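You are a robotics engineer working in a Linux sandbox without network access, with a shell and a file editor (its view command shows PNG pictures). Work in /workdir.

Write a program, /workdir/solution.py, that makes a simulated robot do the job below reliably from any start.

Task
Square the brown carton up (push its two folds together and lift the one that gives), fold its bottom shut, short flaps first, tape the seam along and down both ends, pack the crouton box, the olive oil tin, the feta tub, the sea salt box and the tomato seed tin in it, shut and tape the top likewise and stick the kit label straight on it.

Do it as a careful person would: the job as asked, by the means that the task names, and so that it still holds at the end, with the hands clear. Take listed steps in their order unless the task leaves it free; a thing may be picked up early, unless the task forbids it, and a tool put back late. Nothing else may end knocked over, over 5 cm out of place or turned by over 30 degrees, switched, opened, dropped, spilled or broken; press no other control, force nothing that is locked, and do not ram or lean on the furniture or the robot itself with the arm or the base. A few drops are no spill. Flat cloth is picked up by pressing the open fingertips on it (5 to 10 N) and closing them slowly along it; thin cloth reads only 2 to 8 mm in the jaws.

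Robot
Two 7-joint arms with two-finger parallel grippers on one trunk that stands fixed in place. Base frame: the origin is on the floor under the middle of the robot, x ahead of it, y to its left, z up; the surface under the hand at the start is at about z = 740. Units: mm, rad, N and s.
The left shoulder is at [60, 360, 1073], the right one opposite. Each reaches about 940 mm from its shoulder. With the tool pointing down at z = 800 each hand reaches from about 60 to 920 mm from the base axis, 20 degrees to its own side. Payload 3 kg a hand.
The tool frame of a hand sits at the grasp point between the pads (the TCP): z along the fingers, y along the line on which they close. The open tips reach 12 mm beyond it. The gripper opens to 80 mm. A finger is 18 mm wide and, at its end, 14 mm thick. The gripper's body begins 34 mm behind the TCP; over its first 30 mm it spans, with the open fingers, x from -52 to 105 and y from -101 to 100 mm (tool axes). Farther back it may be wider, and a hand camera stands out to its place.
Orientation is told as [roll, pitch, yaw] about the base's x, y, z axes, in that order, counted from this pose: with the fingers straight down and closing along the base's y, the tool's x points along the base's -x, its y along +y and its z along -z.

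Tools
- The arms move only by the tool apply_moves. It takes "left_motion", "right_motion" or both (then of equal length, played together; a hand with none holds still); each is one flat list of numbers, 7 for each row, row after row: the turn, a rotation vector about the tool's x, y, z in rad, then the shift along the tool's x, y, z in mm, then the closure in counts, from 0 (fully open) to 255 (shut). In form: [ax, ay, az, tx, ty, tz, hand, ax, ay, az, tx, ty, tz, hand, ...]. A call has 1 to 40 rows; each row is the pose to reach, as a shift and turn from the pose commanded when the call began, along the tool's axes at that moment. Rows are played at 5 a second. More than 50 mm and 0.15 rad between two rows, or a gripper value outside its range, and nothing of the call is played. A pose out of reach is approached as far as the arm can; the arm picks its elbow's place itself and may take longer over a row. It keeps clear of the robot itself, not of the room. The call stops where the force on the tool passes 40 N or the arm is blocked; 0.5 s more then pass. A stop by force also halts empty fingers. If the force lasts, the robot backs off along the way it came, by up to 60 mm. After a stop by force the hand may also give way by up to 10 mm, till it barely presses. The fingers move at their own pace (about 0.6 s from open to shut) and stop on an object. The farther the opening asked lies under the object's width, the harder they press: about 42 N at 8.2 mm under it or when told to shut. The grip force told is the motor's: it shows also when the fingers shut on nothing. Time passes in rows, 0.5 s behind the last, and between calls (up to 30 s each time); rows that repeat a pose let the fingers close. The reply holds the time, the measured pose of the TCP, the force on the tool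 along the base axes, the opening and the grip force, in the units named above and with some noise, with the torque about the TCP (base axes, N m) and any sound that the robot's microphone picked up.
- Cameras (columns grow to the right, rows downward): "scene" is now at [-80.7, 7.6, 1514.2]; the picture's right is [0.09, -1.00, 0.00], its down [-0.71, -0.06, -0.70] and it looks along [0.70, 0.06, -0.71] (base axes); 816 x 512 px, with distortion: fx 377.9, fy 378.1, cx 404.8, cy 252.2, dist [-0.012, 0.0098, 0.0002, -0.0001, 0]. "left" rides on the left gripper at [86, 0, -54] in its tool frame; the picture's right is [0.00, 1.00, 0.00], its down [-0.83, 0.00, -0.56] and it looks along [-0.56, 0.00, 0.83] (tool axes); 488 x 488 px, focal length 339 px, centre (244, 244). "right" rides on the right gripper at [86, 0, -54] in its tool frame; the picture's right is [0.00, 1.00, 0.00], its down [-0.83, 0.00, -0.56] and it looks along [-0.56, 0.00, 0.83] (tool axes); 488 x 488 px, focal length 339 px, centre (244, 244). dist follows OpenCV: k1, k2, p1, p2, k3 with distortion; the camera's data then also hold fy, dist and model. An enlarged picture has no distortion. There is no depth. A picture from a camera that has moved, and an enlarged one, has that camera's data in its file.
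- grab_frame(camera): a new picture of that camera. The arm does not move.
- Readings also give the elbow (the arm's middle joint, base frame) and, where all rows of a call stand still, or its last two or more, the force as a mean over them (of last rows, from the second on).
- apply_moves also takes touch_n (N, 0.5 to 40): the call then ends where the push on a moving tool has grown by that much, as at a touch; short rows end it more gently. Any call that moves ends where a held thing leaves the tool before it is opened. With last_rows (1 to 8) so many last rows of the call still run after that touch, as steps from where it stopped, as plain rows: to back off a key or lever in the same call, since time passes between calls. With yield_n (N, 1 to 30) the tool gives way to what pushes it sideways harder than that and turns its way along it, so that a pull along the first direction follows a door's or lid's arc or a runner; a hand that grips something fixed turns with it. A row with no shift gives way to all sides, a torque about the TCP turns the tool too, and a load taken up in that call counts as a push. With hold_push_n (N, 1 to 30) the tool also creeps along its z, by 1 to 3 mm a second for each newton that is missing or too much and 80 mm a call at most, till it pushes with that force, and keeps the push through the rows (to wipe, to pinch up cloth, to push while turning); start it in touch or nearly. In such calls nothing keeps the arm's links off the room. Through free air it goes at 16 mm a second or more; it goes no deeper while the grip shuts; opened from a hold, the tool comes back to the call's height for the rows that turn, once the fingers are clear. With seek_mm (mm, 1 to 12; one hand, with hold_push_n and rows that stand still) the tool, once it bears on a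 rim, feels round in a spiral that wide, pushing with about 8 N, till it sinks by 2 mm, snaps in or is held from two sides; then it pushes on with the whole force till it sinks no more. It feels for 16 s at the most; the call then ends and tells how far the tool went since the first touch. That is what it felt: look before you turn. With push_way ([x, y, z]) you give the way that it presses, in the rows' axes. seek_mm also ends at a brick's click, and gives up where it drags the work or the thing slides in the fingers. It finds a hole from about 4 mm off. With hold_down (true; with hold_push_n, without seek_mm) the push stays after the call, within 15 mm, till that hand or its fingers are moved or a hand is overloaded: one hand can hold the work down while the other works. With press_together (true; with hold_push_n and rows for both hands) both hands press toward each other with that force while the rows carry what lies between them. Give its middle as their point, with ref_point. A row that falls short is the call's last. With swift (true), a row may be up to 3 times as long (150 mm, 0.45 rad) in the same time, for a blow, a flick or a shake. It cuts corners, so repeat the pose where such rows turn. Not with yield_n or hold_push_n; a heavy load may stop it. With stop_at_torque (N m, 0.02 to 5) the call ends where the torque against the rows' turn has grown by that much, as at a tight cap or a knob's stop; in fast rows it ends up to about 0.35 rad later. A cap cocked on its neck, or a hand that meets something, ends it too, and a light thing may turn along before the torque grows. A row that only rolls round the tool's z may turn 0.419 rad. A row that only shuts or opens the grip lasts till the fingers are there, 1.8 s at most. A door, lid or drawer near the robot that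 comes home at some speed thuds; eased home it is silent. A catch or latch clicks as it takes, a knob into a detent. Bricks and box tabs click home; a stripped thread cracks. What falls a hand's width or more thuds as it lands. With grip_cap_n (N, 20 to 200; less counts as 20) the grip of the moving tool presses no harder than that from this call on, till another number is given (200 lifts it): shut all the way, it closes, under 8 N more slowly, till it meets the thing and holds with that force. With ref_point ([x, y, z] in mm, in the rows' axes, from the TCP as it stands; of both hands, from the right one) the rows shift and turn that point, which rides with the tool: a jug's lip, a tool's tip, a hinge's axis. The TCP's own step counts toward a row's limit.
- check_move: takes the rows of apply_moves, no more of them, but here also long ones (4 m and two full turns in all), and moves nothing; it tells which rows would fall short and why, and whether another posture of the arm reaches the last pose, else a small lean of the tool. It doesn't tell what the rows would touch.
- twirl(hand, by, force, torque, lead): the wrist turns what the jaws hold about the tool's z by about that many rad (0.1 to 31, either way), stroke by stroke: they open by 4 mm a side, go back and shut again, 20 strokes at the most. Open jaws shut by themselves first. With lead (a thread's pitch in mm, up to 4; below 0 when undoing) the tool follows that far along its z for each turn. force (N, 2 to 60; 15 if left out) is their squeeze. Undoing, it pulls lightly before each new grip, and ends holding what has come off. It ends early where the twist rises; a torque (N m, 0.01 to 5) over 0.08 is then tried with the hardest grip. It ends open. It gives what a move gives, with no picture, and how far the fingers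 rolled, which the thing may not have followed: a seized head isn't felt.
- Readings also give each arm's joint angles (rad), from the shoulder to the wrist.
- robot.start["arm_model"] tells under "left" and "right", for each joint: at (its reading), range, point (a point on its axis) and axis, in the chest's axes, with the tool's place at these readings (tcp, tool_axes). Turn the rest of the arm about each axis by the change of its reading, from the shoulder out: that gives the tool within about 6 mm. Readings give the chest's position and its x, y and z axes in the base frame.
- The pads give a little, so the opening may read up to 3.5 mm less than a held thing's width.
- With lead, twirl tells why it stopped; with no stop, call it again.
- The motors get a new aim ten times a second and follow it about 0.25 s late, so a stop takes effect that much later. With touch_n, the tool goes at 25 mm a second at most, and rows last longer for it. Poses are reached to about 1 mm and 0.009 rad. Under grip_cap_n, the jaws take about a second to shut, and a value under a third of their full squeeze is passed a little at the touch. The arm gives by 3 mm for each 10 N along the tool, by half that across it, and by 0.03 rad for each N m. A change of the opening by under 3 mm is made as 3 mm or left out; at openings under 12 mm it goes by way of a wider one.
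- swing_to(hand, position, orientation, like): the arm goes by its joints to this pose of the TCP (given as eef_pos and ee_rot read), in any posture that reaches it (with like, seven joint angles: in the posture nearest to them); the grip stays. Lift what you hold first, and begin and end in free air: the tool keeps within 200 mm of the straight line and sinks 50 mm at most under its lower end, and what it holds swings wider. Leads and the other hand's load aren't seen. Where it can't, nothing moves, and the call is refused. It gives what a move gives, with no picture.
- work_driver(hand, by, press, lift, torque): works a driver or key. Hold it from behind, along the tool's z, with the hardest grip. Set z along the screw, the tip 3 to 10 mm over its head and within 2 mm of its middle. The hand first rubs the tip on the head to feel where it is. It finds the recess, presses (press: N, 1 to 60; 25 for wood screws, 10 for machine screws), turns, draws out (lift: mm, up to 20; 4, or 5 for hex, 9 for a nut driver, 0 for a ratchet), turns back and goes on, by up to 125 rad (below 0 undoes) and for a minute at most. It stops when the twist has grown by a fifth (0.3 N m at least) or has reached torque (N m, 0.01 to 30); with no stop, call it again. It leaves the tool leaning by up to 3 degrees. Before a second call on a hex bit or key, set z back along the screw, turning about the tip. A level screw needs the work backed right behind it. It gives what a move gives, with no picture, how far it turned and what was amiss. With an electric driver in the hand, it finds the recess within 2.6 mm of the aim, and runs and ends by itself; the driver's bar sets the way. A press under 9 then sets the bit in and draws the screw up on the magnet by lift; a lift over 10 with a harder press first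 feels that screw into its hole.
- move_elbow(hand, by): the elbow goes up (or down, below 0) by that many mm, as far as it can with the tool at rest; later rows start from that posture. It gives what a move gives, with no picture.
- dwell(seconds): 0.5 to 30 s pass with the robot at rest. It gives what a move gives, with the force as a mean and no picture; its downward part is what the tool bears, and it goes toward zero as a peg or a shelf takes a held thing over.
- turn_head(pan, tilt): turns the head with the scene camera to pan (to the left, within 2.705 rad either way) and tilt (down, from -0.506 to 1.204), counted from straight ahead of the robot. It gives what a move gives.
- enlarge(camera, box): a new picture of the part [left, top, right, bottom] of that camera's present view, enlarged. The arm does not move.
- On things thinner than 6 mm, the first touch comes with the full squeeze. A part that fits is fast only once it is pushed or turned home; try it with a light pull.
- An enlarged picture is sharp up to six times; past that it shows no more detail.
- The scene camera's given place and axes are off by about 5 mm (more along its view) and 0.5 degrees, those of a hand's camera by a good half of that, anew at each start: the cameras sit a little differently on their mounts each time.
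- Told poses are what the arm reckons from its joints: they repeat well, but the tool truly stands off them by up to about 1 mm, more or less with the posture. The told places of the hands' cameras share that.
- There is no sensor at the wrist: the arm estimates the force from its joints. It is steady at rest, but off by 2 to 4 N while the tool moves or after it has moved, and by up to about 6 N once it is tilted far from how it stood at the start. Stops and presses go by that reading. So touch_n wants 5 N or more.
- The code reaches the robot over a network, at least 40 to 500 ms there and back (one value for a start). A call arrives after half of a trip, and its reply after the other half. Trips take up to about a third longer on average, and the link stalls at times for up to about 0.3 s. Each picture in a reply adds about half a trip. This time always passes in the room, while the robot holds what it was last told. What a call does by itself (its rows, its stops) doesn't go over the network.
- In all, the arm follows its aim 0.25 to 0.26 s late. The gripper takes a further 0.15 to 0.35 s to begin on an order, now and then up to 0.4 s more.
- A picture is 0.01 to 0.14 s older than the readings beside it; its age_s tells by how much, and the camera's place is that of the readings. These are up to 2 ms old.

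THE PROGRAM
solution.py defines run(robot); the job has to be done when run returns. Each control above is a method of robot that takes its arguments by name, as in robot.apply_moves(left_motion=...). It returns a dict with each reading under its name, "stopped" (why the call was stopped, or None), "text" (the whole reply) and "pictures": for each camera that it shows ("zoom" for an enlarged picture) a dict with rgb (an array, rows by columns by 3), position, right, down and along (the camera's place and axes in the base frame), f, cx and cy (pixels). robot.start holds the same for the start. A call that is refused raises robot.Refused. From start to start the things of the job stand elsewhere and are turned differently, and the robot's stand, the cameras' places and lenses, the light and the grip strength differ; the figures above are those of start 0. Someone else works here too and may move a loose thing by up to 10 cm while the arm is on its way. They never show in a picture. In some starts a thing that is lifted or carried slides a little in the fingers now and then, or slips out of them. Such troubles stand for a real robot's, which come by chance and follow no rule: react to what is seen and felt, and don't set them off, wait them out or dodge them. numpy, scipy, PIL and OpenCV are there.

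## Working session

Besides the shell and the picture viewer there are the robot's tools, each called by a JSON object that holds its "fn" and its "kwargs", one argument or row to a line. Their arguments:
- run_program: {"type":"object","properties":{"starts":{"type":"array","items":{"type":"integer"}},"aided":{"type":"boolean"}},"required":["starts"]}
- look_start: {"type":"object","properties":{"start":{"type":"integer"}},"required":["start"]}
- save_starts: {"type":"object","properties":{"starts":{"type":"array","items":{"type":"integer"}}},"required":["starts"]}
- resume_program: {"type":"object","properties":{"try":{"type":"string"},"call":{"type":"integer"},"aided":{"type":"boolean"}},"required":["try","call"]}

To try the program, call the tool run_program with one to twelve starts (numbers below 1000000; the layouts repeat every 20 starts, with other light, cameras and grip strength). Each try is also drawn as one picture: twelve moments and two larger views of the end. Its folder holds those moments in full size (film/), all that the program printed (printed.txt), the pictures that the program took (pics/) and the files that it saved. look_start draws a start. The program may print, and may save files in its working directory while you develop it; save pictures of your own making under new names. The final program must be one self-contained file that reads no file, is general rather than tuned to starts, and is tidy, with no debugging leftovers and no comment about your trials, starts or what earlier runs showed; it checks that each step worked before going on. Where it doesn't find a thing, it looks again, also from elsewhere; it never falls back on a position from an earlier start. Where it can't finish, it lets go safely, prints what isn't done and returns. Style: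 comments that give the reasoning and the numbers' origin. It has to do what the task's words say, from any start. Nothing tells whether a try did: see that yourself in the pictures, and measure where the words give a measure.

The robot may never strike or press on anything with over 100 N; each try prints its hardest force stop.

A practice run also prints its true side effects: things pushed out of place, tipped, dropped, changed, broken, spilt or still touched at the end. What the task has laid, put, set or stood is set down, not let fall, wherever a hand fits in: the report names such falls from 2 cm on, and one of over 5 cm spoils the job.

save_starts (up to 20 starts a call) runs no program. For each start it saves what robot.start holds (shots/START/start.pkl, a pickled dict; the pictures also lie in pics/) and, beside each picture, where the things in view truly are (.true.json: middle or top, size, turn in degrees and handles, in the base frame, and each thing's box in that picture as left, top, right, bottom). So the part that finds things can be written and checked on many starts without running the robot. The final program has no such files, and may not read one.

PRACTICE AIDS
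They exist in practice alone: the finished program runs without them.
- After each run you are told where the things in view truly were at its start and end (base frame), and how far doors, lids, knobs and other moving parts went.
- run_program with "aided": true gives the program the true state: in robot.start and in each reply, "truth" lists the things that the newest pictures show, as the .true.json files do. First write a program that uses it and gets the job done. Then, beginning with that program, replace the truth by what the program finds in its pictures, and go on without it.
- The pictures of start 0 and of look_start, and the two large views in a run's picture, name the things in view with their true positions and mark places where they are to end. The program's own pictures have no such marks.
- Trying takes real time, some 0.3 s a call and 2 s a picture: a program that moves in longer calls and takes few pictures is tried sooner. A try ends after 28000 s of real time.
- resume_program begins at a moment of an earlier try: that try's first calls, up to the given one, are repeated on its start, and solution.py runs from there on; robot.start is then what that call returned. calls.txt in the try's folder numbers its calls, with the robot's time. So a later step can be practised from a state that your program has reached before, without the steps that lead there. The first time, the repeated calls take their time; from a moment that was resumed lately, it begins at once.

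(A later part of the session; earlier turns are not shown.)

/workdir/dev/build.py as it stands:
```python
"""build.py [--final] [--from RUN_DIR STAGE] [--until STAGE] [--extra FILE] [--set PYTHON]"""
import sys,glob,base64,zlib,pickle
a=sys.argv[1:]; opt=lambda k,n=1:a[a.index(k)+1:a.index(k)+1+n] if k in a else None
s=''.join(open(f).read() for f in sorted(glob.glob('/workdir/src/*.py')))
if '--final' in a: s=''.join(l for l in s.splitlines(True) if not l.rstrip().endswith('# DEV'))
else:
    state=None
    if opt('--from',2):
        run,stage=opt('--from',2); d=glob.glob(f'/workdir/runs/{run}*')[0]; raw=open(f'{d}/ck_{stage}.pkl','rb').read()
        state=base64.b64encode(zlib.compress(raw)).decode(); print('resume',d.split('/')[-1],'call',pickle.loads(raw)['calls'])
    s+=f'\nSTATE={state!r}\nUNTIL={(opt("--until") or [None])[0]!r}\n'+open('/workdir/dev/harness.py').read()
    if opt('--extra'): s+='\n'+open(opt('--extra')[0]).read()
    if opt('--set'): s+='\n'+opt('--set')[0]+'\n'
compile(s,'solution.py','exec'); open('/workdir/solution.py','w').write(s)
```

```bash
cd /workdir && cat src/50_job.py src/90_run.py; cat x/drop3.py; cat dev/gl.sh
```

```text
# ---------------------------------------------------------------------------------------------
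# Keeping track of the table

def above(x, y, z, yaw=0, pitch=0, hand='left'):
    """A step with open jaws pointing down, told for the left hand and mirrored for the right."""
    return np.array([x, y * SIDE[hand], z], float), rz(yaw * SIDE[hand]) @ ry(pitch) @ DOWN, 80


STAND_BY = (380, 540, 1100)  # here a hand is out of the head's sight of the table
# Turning the hands between the pictures tells where the cameras sit on them.
FIRST_LOOKS = (STAND_BY, (430, 330, 1080), (450, 240, 1080, -60), (600, 260, 1080, -130), (520, 300, 1060, -50, 30),
               (560, 190, 1100, 0, -8))
FURTHER_LOOKS = ((420, 320, 1140, 0, 10), (450, 520, 1020, 0, 15), (620, 420, 1100, -50, 15), (420, 400, 1000, 50),
                 (680, 330, 1050, -20, 20), (340, 200, 1020, 0, 15))


CLEAR_LEVEL = TABLE + 290  # over the flaps of the carton, whichever way up it stands
ANYWHERE = standing((600, 0), 0, (760, 1500, 190))  # the room that a lost thing may take up
CARTON_SEEN = 0.42  # a right fit shows over half of the edges, a wrong one a third at most


class Job:
    """The robot, and where the things were last seen."""

    def __init__(self, robot):
        self.arms = Arms(robot)
        self.eyes = Eyes(self.arms)
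        self.room, self.seen, self.views = Room({}, 0), {}, []
        self.carton = self.clutter = self.tube_place = self.work_place = None
        self.gun_home, self.gun_taken = None, False
        self.missed = []  # each hand and step of a grip on the gun that the arm did not get to
        self.zones = []  # points that the hands and the carton are going to need
        self.aloft = False  # whether the carton is in the air between the hands
        self.held, self.grip = {}, {}  # for each hand: the name of what it holds, and how it holds it
        self.packed = {}  # the goods in the carton, as blocks in its axes

    def put(self, name, place):
        self.seen[name], self.room.things[name] = place, THINGS[name][1](place)

    def remove(self, name):
        self.room.things.pop(name, None)

    def hold(self, hand, name, grip, balls):
        self.remove(name)
        self.held[hand], self.grip[hand], self.arms.load[hand] = name, grip, np.array(balls, float)
        self.arms.width[hand] = self.arms.opening(hand)

    def let_go(self, hand, opening):
        self.held.pop(hand, None)
        self.arms.width.pop(hand, None)
        self.arms.load[hand] = NO_LOAD
        self.arms.jaws(**{hand: opening})

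    def withdraw(self, why):
        """After a stop, take the hands out of the work. What they still hold, they keep."""
        arms = self.arms
        if self.aloft:
            self.aloft = False
            arms.move(touch=8, **{h: [shifted(arms.aim[h], -160 * Z)] for h in HANDS})
        arms.take(arms.robot.dwell(seconds=1.5))  # jaws that have lost a thing shut, and the thing comes to rest
        for hand in HANDS:
            if self.held.get(hand) == 'kit label':
                if f'({hand} hand): the held thing left' in why:
                    self.let_go(hand, 14)
            elif arms.aim[hand][2] == 0 and arms.opening(hand) < arms.width.get(hand, 90) - 8:
                self.let_go(hand, min(80, arms.opening(hand) + 14))
        for hand in HANDS[::-1]:  # the left hand may be holding the carton against the right one
            centres, radii = arms.balls(hand)
            low = CLEAR_LEVEL - (centres[:, 2] - radii)[len(ARM_RADII):].min()
            if low > 0:
                arms.ease(6, **{hand: [shifted(back(arms.aim[hand], 30), 20 * Z)]})
                arms.ease(25, **{hand: [shifted(arms.aim[hand], max(0, low - 20) * Z)]})

    def attempt(self, step, *more):
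        """Do a step; where a move of it is stopped, withdraw and do it again."""
        why = None
        for _ in range(5):
            try:
                if why:
                    self.withdraw(why)
                return step(self, *more)
            except (Stopped, self.arms.robot.Refused) as stop:
                why = str(stop)
                note('AGAIN', step.__name__, why[:90], [f'{f.name}:{f.lineno}' for f in _tb.extract_tb(stop.__traceback__)[1:]])  # DEV
        raise Unfinished(why)

    def round_about(self, *without):
        """The room with the carton in it, and without these things."""
        room = self.room.without(*without)
        room.things['carton'] = [self.carton.block()] if self.carton else []
        return room

    def blocks(self, *without):
        return self.round_about(*without).blocks()

    def go(self, *more, aside=False, **paths):
        """Take the hands, one after the other, to the first steps of their paths. more: further blocks to go round."""
        blocks = self.room.blocks() + list(more) + (self.carton.outline()[1] if self.carton else [])
        for hand, path in paths.items():
            self.arms.travel(hand, path, blocks, len(paths) == 1, aside)

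    def stand_by(self, *hands, aside=False):
        self.go(aside=aside, **{h: [above(*STAND_BY, hand=h)] for h in hands})

    def seek(self, name, views, reach=None):
        """Find a thing within reach of where it was, or anywhere."""
        find, _, size = THINGS[name]
        area = WHOLE_TABLE if reach is None else near(THINGS[name][1](self.seen[name])[0].centre, size + reach)
        place = find(views, area, self.blocks(name))
        if place is not None:
            self.put(name, place)
        return place is not None

    def search(self, names, views=(), hands=HANDS):
        """Look from more and more places till the things are found."""
        views = list(views)
        for look in (None,) + FURTHER_LOOKS:
            if look:
                self.go(ANYWHERE, **{h: [above(*look, hand=h)] for h in hands})
                views += [self.eyes.hand(h) for h in hands]
            names = [name for name in names if not self.seek(name, views)]
            if not names:
                return
        raise Unfinished('cannot find the ' + ' or the '.join(names))

    def find_again(self, name):
        hands = [h for h in HANDS if h not in self.held]
        self.remove(name)
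        self.arms.lift(CLEAR_LEVEL, *hands)
        self.go(ANYWHERE, aside=True, **{h: [above(*STAND_BY, hand=h)] for h in hands})
        if name == 'tape gun' and self.gun_taken:
            return find_lost_gun(self)
        self.search([name], [*self.overview(170), *map(self.eyes.hand, hands)], hands)

    def look(self, name, hands):
        """Look at a thing again from where the hands are; tells by how much it has moved."""
        old = THINGS[name][1](self.seen[name])
        views = [self.eyes.hand(h) for h in hands]
        if not self.seek(name, views, 15):
            views.append(self.eyes.scene(near(old[0].centre, THINGS[name][2] + 120)))
            if not self.seek(name, views, 120):
                self.find_again(name)
                return np.inf
        return max(cdist(a.corners(), b.corners()).min(1).max() for a, b in zip(old, self.room.things[name]))

    def overview(self, nearest=300):
        return [self.eyes.scene((nearest, 1000, y - 200, y + 200), TABLE + 120) for y in (430, 0, -430)]

    def look_round(self):
        """Someone may have moved something; tells whether it is so."""
        self.stand_by(*HANDS, aside=True)
        views, before = self.overview() + [self.eyes.hand(h) for h in HANDS], dict(self.room.things)
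        for name in THINGS.keys() & before.keys():
            old = self.seen[name]
            if self.seek(name, views, 15) or self.seek(name, views, 120):
                if cdist(before[name][0].corners(), self.room.things[name][0].corners()).min(1).max() < 9:
                    self.put(name, old)  # that came from closer pictures
        return any(norm(before[name][0].centre - self.room.things[name][0].centre) > 0 for name in before)

    def see_carton(self, hands, spread=(5, 3, 1, 4)):
        """Measure the carton from where the hands are; tells by how much its corners have moved."""
        def seen(find, *how_far):
            c, quality = max((find(self.views, g, self.room.blocks(), spread, *how_far) for g in guesses),
                             key=lambda f: f[1])
            note('carton', *how_far, _f(c.xy), _f([c.yaw, c.skew], 1), _f(c.flaps), c.taped, 'q%.2f' % quality, true_carton())  # DEV
            if quality >= CARTON_SEEN:
                self.carton = c
            return quality >= CARTON_SEEN

        old = self.carton
        # Once the flaps are creased, tape may hold them down or not.
        guesses = [old] + [old.with_flaps(CREASED if old.taped else SHUT, not old.taped)] * int(old.flaps.min() > 30)
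        self.views = [self.eyes.hand(h) for h in hands] + [self.eyes.scene(near(old.xy, 190), old.origin[2] + FLAP)]
        if not seen(find_carton):
            self.views[-1] = self.eyes.scene(near(old.xy, 290), old.origin[2] + FLAP)
            if not seen(search_carton, 105, 14):
                self.go(ANYWHERE, aside=True, **{h: [above(*STAND_BY, hand=h)] for h in HANDS if h not in self.held})
                self.views = self.overview() + [self.eyes.hand(h) for h in HANDS]
                if not seen(search_carton, 315, 42):
                    raise Unfinished('cannot find the carton')
                return np.inf
        return norm(self.carton.xy - old.xy) + 2.6 * abs(self.carton.yaw - old.yaw)

    def look_at_carton(self, guess, spread=(7, 4, 1, 4)):
        """Measure the carton well, with the hands over its ends."""
        self.carton = guess
        for _ in range(3):
            self.go(**{h: [within_reach(self.carton.view_from(SIDE[h]), h)] for h in HANDS})
            if self.see_carton(HANDS, spread) < 50:
                break
        return self.carton

    def off_place(self):
        """How far the carton's ends are from where it is to be worked on."""
        return norm((np.r_[self.carton.xy, self.carton.yaw] - self.work_place) * (1, 1, 2))

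    def come_to_carton(self, paths):
        """Take the hands to the first steps of paths(carton), and see that it has stayed where it was."""
        for _ in range(4):
            c = self.carton
            self.go(**paths(c))
            if self.see_carton(list(paths(c))) < 7:
                self.carton = c
                return c
            if not self.held:
                self.look_at_carton(self.carton)
        raise Unfinished('the carton does not stay in its place')


def survey(job):
    """Look at the table from all sides, calibrate the cameras and find everything."""
    arms, eyes = job.arms, job.eyes
    arms.move(FAST, **{h: [(np.r_[arms.aim[h][0][:2] - (30, 0), STAND_BY[2]], arms.aim[h][1], 80),
                           above(*STAND_BY, hand=h)] for h in HANDS})
    eyes.aim_head()
    views = job.overview()
    for look in FIRST_LOOKS:
        arms.move(FAST, **{h: [above(*look, hand=h)] for h in HANDS})
        views += [eyes.hand(h) for h in HANDS]
    eyes.mounts, eyes.tints = calibrate(views), tints(views)
    for v in views:
        v.tint(eyes.tints[v.camera])
    job.search(THINGS, views)
    job.gun_home = job.seen['tape gun']
    job.room.front = find_front(views, job.blocks())
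    leaflet = find_leaflet(views, job.room.front)
    if leaflet:  # only an obstacle, which need not be there
        job.room.things['leaflet'] = [leaflet]
    job.clutter = find_clutter(views, job.blocks(), job.room.front)


# ---------------------------------------------------------------------------------------------
# The whole job

STAGES = (
    (survey, 'finding the things'),
    (square_up, 'opening the carton'),
    (stand_square, 'squaring it up'),
    (shut, 'folding the bottom'),
    (tape, 'taping the bottom'),
    (turn_upright, 'turning it upright'),
    (stand_square, 'standing it where it is packed'),
    (pack, 'packing'),
    (shut, 'folding the top'),
    (tape, 'taping the top'),
    (stick_label, 'sticking on the label'),
)


def give_up(job):
    """Set down what the hands hold, and take them out of the work."""
    job.withdraw('')
    for hand, name in list(job.held.items()):
        if name == 'tape gun':
            put_gun_back(job)
        elif name in GOODS:
            set_aside(job, name)
        else:
            job.let_go(hand, 40)
    job.stand_by(*HANDS)


def run(robot):
    job = Job(robot)
    for i, (stage, _) in enumerate(STAGES):
        try:
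            job.attempt(stage)
        except Exception as why:  # whatever has gone wrong, the hands must not be left in the work
            print(f'Not done ({why}):', ', '.join(words for _, words in STAGES[i:]))
            with contextlib.suppress(Unfinished):
                job.attempt(give_up)
            return
    print('The carton is packed, taped and labelled.')
_take0, _tape0, _LEFT = Arms.take, tape, [None]
def _take(self, reply):
    _take0(self, reply)
    if _LEFT[0] is not None and _J.held.get('right') == 'tape gun' and not reply['stopped']:
        _LEFT[0] -= 1
        if _LEFT[0] <= 0:
            _LEFT[0] = None; note('#### drop')
            _take0(self, self.robot.apply_moves(right_motion=[0, 0, 0, 0, 0, 0, 110] * 7 + [0, 0, 0, 0, 0, 0, 255] * 6))
Arms.take = _take
def _trip(job):
    if 'right' not in job.held: take_gun(job)
    c = job.carton
    job.stand_by('left'); job.go(right=[placed(job.grip['right'], *c.gun(*way)) for way in [(-175, 80, 5)] + TAPE_WAY])
    job.arms.move(25, right=[placed(job.grip['right'], *c.gun(*w)) for w in ((-175, 80, 5), (-170, -45, 5))])
    job.arms.move(25, right=[placed(job.grip['right'], *c.gun(*w)) for w in ((-175, 80, 5),)])
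def _home(job):
    job.stand_by('right'); job.eyes.scene(near(job.gun_home[0], 250)); t = _P.truth['green tape gun']; o, F = job.gun_home
    note('#### home', _f(np.array(t['centre']) - o - F @ (-141.5, 49.5, 0)), t['yaw'], t['tilt'])
def tape(job):
    rng = np.random.default_rng(int(abs(job.carton.xy[0] * 1000 + job.seen['tape gun'][0][0] * 777)) + SEED)
    for k in range(TRIPS[not job.carton.bottom_up]):
        _LEFT[0] = rng.integers(4, 15)
        def both(job):
            if _LEFT[0] is not None: _trip(job)
            put_gun_back(job)
        job.attempt(both); _LEFT[0] = None; _home(job)
        job.look_at_carton(job.carton)
    if SHOVE:
        goal = job.work_place.copy(); a = rng.uniform(0, 360)
        job.work_place = goal + (max(-30, 45 * cos(a)), 45 * sin(a), rng.uniform(-10, 10)); note('#### shove', _f(job.work_place))
        job.attempt(slide_back); job.work_place = goal
    if IN_TAPING: _LEFT[0] = rng.integers(12, 60)
    _tape0(job); _LEFT[0] = None
#!/bin/bash
# notes of the gun's recovery in a run
sed -n '/##### tape_bottom/,$p' runs/$1/log.txt | grep "^# \|STOP\|thud" | sed -E 's/<attempt//g; s/l:[-0-9 ]+F[-0-9 ]+o[0-9]+//; s/np.float64//g' | cut -c1-${2:-190}
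```

```bash
cd /workdir && cat src/20_move.py; grep -n "TAPE_WAY" src/*.py | head
```

```text
# ---------------------------------------------------------------------------------------------
# Moving

FAST, SLOW, CREEP = 45, 11, 3  # mm a row. A knock rises by about 5 N for each mm a row.
NO_LOAD = np.zeros((0, 4))


class Stopped(Exception):
    """A move did not get to its end."""


def shifted(step, by, opening=None):
    return step[0] + by, step[1], step[2] if opening is None else opening


def back(step, by, opening=None):
    """The step drawn back along the fingers."""
    return shifted(step, -by * step[1][:, 2], opening)


def between(a, b, part):
    return a[0] + (b[0] - a[0]) * part, a[1] @ rotmat(rotvec(a[1].T @ b[1]) * part), b[2]


def distance(a, b):
    """Shift (mm) and turn (rad) between two poses."""
    return norm(b[0] - a[0]), norm(rotvec(a[1].T @ b[1]))


def filled(paths, pace, turning=None):
    """Paths of equal length with steps put in, so that none is longer than the pace."""
    turning = turning or min(0.14, max(0.05, pace / 130))
    out = [[p[0]] for p in paths]
    for i in range(1, len(paths[0])):
        n = max(int(np.ceil(max(s / pace, t / turning, 1e-3))) for s, t in (distance(p[i - 1], p[i]) for p in paths))
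        for o, p in zip(out, paths):
            o += [between(p[i - 1], p[i], k / n) for k in range(1, n + 1)]
    return out


class Arms:
    """Keeps each hand's aim, as rows are counted from it, and the last readings."""

    def __init__(self, robot):
        self.robot, self.reading = robot, robot.start
        self.aim = {h: (*self.pose(h), 80) for h in HANDS}
        self.load = {h: NO_LOAD for h in HANDS}
        self.width = {}  # the opening with which a hand took what it holds
        self.heard = ''

    def pose(self, hand):
        turned = Rotation.from_euler('xyz', self.reading[hand + '_ee_rot']).as_matrix()
        return np.array(self.reading[hand + '_eef_pos'], float), turned @ DOWN

    def joints(self, hand):
        return np.array(self.reading[hand + '_joint angles'], float)

    def force(self, hand):
        return np.array(self.reading[hand + '_ft_force'], float)

    def opening(self, hand):
        return self.reading[hand + '_opening']

    def balls(self, hand):
        return all_balls(self.joints(hand), hand, self.load[hand])

    def anchor(self, *hands):
        """Count from where a free hand really is; that takes out its sag and its lag."""
        for h in hands:
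            self.aim[h] = (*self.pose(h), self.aim[h][2])

    def take(self, reply):
        self.reading = reply
        self.heard += ' '.join(t for t in reply['text'].split('\n') if t.startswith('heard'))

    def trouble(self):
        """Why the last call was stopped, or None. A thing can also slip out between two calls."""
        empty = [h for h, width in self.width.items() if self.opening(h) < width - 8]
        return f'({empty[0]} hand): the held thing left the tool' if empty else self.reading['stopped']

    def rows(self, hand, steps):
        p0, r0, _ = self.aim[hand]
        return [float(v) for p, r, opening in steps
                for v in (*rotvec(r0.T @ r), *(r0.T @ (p - p0)), round(255 * (1 - opening / 80)))]

    def move(self, pace=SLOW, rest=1, touch=None, cap=None, **paths):
        """Take one hand or both through their steps. With touch, tells whether a touch ended it."""
        hands = list(paths)
        steps = filled([[self.aim[h]] + list(paths[h]) for h in hands], pace)
        steps = [s[1:] + s[-1:] * rest for s in steps]
        options = {k: v for k, v in (('touch_n', touch), ('grip_cap_n', cap)) if v}
        for i in range(0, len(steps[0]), 40):
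            part = {h: s[i:i + 40] for h, s in zip(hands, steps)}
            self.take(self.robot.apply_moves(**{h + '_motion': self.rows(h, s) for h, s in part.items()}, **options))
            self.aim.update({h: s[-1] for h, s in part.items()})
            why = self.trouble()
            if not why and any(np.greater(distance(self.pose(h), self.aim[h]), (16, 0.12)).any() for h in hands):
                why = 'out of reach'
            if why:
                self.anchor(*hands)
                if touch and 'as much as was asked' in why:
                    return True
                raise Stopped(why)
        return False

    def jaws(self, cap=None, rest=3, **openings):
        for last in (False, True):  # the jolt of jaws that meet a thing can stop the call
            try:
                return self.move(rest=rest, cap=cap, **{h: [shifted(self.aim[h], 0, o)] for h, o in openings.items()})
            except Stopped as why:
                if last or 'passed its limit' not in str(why):
                    raise

    def press(self, force, reach, rest=None, **ways):
        """Feel forward, each hand along its way, till it pushes with the force; False if none is met.

        The arms give by about 0.3 mm for each newton. rest: the forces that were read in free air.
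        """
        rest, gone = rest or {h: self.force(h) for h in ways}, dict.fromkeys(ways, 0.0)
        for _ in range(25):
            lack = {h: force + (self.force(h) - rest[h]) @ way for h, way in ways.items()}
            if all(-0.5 * force < miss < 0.15 * force for miss in lack.values()):
                return True
            if max(gone.values()) > reach:
                break
            step = {h: np.clip(0.28 * miss, -3, 3) for h, miss in lack.items()}
            gone = {h: gone[h] + step[h] for h in ways}
            try:
                self.move(CREEP, **{h: [shifted(self.aim[h], step[h] * way)] for h, way in ways.items()})
            except Stopped as why:  # a fingertip's edge can jolt as it meets a thing; that leaves no load behind
                if 'passed its limit' not in str(why) or any(norm(self.force(h) - rest[h]) > 10 for h in ways):
                    raise
        return False

    def nudge(self, pace=SLOW, **shifts):
        self.move(pace, **{h: [shifted(self.aim[h], by)] for h, by in shifts.items()})

    def ease(self, pace=SLOW, **paths):
        """Move in free air as far as it goes: the steps need not be reached."""
        for hand, path in paths.items():
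            try:
                self.move(pace, **{hand: path})
            except Stopped as why:
                if 'left the tool' in str(why):
                    raise

    def lift(self, level, *hands):
        self.ease(FAST, **{h: [shifted(self.aim[h], Z * (level - self.aim[h][0][2]))] for h in hands
                           if self.aim[h][0][2] < level})

    def swing(self, hand, goal):
        """Go to a posture. swing_to takes only ways on which the tool goes nearly straight, so go in legs.

        Nor does it fold the elbow as far as plain rows do; there they take over.
        """
        at = self.joints(hand)
        todo = list(np.linspace(at, goal, int(np.abs(goal - at).max() / 0.9) + 2)[1:])
        while todo:
            p, r = tool_pose(todo[0], hand)
            try:
                self.take(self.robot.swing_to(hand=hand, position=p.tolist(), like=todo[0].tolist(),
                                              orientation=Rotation.from_matrix(r @ DOWN).as_euler('xyz').tolist()))
            except self.robot.Refused:
                if np.abs(todo[0] - at).max() > 0.2:
                    todo.insert(0, (at + todo[0]) / 2)
                    continue
                if max(at[3], todo[0][3]) < 2.8:
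                    return False
                self.ease(25, **{hand: [(p, r, self.aim[hand][2])]})
            self.anchor(hand)
            if self.trouble():
                raise Stopped(self.trouble())
            at = todo.pop(0)
        return True

    def travel(self, hand, path, boxes, alone, aside):
        """Go to the path's first step, round the blocks, in a posture that suits the whole path.

        alone: the other arm stays where it is while this one is on the path.
        aside: the elbow is to be no further in than the shoulder, so that the head sees past it.
        """
        other = self.balls(OTHER[hand])
        q, margin, _ = follow(filled([path], 60, 0.25)[0], hand, boxes, other if alone else None)
        if margin.max(initial=-1) < -0.2:
            raise Stopped(f'no posture of the {hand} arm fits')

        def gap(q):
            return ball_gap(*all_balls(q, hand, self.load[hand]), boxes, other)

        worth = posture_worth(q, np.minimum(margin, gap(q) / 50 + 0.1))
        if aside:
            worth -= 0.005 * np.maximum(0, arm_balls(q, 'right')[:, 3:5, 1].mean(1) - SHOULDER[1])
        goal = q[(worth - 0.04 * norm(q - self.joints(hand))).argmax()]
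        for need in (30, 55, 80, 15):  # where the robot refuses a way, it wants more room from itself
            way = route(self.joints(hand), goal, gap, need)
            if way and all(self.swing(hand, corner) for corner in way[1:]):
                break
        else:
            if norm(self.joints(hand) - goal) > 0.5:
                raise Stopped(f'no free way for the {hand} arm')
        self.move(**{hand: [path[0]]})
        self.anchor(hand)
src/40_steps.py:314:TAPE_WAY = [(-175, -50, 5), (-136, -50, 5), (-136, 12, 5), (0, 12, 5), (112, 12, 5), (112, 12, -58), (136, 12, -58),
src/45_plan.py:47:    run = [placed(GUN_GRIP, *c.gun(*way)) for way in TAPE_WAY]
src/45_plan.py:195:        guns = [c.gun(*way) for way in TAPE_WAY]
src/67_tape.py:293:        'right': [placed(job.grip['right'], *c.gun(*way)) for way in [(-175, 80, 5)] + TAPE_WAY], 'left': hold(c)})
```

```bash
cd /workdir && for s in 5 7 14; do echo == $s; sed -n '/#### drop/,$p' runs/112_start$s/log.txt | tail -n +1 | grep -n "snap\|^# \|STOP" | head -24 | cut -c1-200; done; ls runs | tail -5
```

```text
== 5
1:# #### drop
2:191 _take<move<lay_tape<attempt<tape<tape<attempt t435.5 l:606 12 941 F -4 -0 18 o17 r:483 303 1039 F 0 0 -1 o36 heard: snap [brown at 467 21 876 y-76 t90 d3] [tape at 477 234 948 y-103 t85]
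3:# wall 132.5 -14.0 F 1 0 -1 T 0.7 -0.5 0.3 | -4 0 18 1 True
9:# wall 129.5 -32.0 F -0 11 -1 T 1.3 -0.3 -0.1 | -4 -5 14 0 False
15:# wall 129.5 -47.0 F -1 13 0 T 1.4 -0.2 -0.0 | -4 -9 14 0 False
21:# wall 129.5 -52.0 F -1 13 -1 T 1.4 -0.2 -0.2 | -4 -9 14 0 False
27:# wall 129.5 -56.0 F -0 12 -1 T 1.4 -0.4 -0.2 | -4 -9 14 0 False
34:# -28 129.5 -56.0 F 1 11 -2 T 1.5 -0.1 -0.2 | -4 -9 14 0 False
61:# carton 552 67 -0.5 -1.5 43 54 96 86 False q0.17 TRUE C 833 -507 876 y-6 t90 bbf=90 bw=90 fbf=90 ftf=-1 lbf=90 lw=90 rbf=90 rw=90
63:# carton 105 14 602 189 -0.5 -0.7 51 42 82 80 False q0.22 TRUE C 833 -507 876 y-6 t90 bbf=90 bw=90 fbf=90 ftf=-1 lbf=90 lw=90 rbf=90 rw=90
74:# carton 315 42 803 181 -1.7 -2.2 39 48 85 79 False q0.42 TRUE C 833 -507 876 y-6 t90 bbf=90 bw=90 fbf=90 ftf=-1 lbf=90 lw=90 rbf=90 rw=90
75:# FAILED in tape_bottom call 254 Unfinished('cannot find the carton') ['attempt:1886', 'tape:3129', 'tape:2725', 'look_at_carton:1994', 'see_carton:1985']
== 7
1:# #### drop
2:233 _take<move<lay_tape<attempt<tape<tape<attempt t411.9 l:651 7 941 F -1 1 16 o17 r:460 255 1000 F -4 5 1 o36 heard: snap [tape at 471 189 907 y-84 t87]
5:# wall 128.0 -52.0 F -2 12 -0 T 0.9 0.3 -0.5 | 0 -2 15 0 True
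11:# wall 128.0 -56.0 F -1 16 0 T 1.1 0.5 -0.6 | 0 -7 14 0 False
18:# -28 128.0 -56.0 F -3 18 -2 T 1.6 0.8 -0.8 | 1 -10 13 0 False
46:# carton 591 -1 30.6 -1.9 48 50 72 87 False q0.14 TRUE C 789 -519 876 y-37 t90 bbf=90 btf=1 bw=90 fbf=90 lbf=90 ltf=2 lw=90 rbf=90 rw=90
48:# carton 105 14 615 181 -3.9 -1.4 45 47 87 81 False q0.23 TRUE C 789 -519 876 y-37 t90 bbf=90 btf=1 bw=90 fbf=90 lbf=90 ltf=2 lw=90 rbf=90 rw=90
59:# carton 315 42 533 -92 -3.9 -3.1 48 45 85 81 False q0.32 TRUE C 789 -519 876 y-37 t90 bbf=90 btf=1 bw=90 fbf=90 lbf=90 ltf=2 lw=90 rbf=90 rw=90
60:# FAILED in tape_bottom call 284 Unfinished('cannot find the carton') ['attempt:1886', 'tape:3129', 'tape:2725', 'look_at_carton:1994', 'see_carton:1985']
== 14
1:# #### drop
2:219 _take<move<lay_tape<attempt<tape<tape<attempt t393.4 l:630 -33 940 F -1 1 16 o17 r:448 219 1002 F -1 1 -1 o36 heard: snap [tape at 459 156 917 y-89 t86]
5:# wall 128.0 -52.0 F -1 5 -1 T 0.9 -0.3 -0.1 | 0 0 16 0 True
11:# wall 128.0 -56.0 F -1 10 -1 T 1.3 -0.1 -0.3 | 1 -8 14 0 False
18:# -28 128.0 -56.0 F -1 13 0 T 1.8 -0.0 -0.3 | 0 -10 13 0 False
43:# carton 565 -10 11.8 0.9 55 46 85 79 False q0.17 TRUE C 816 -587 876 y0 t90 bbf=90 bw=90 fbf=90 lbf=90 ltf=1 lw=90 rbf=90 rw=90
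45:# carton 105 14 674 -36 53.5 0.6 54 46 81 80 False q0.21 TRUE C 816 -587 876 y0 t90 bbf=90 bw=90 fbf=90 lbf=90 ltf=1 lw=90 rbf=90 rw=90
56:# carton 315 42 759 -46 -5.3 -0.8 37 60 94 87 False q0.32 TRUE C 816 -587 876 y0 t90 bbf=90 bw=90 fbf=90 lbf=90 ltf=1 lw=90 rbf=90 rw=90
57:# FAILED in tape_bottom call 267 Unfinished('cannot find the carton') ['attempt:1886', 'tape:3129', 'tape:2725', 'look_at_carton:1994', 'see_carton:1985']
111_start9
112_start14
112_start5
112_start7
112_start9
```

```bash
cd /workdir && ./py dev/build.py --final && ./py dev/unused.py; wc solution.py; grep -n -i "trial\|earlier run\|start [0-9]\|starts\b\|layout\|DEV\|debug\|truth\|open(" solution.py | head -20; cp solution.py final_v113.py.bak
```

```text
unused []
filled 375 {'o'}
undefined set()
twice []
  2944  18896 141439 solution.py
797:        # Draw trials, then draw again round the best of them, ever closer.
798:        trials = np.r_[np.zeros((1, len(x))), rng.normal(0, 1, (500 if scale == 1 else 150, len(x)))]
800:            best = trials[np.argsort(-score(trials))[:6]]
801:            trials = np.r_[best, np.repeat(best, 20, 0) + rng.normal(0, size, (120, len(x)))]
802:        scores = score(trials)
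803:        x, quality = x + trials[scores.argmax()] * spread * scale, scores.max()
1489:    The wrists lean up by 12 degrees at both ends of the turn; the camera starts below.
```

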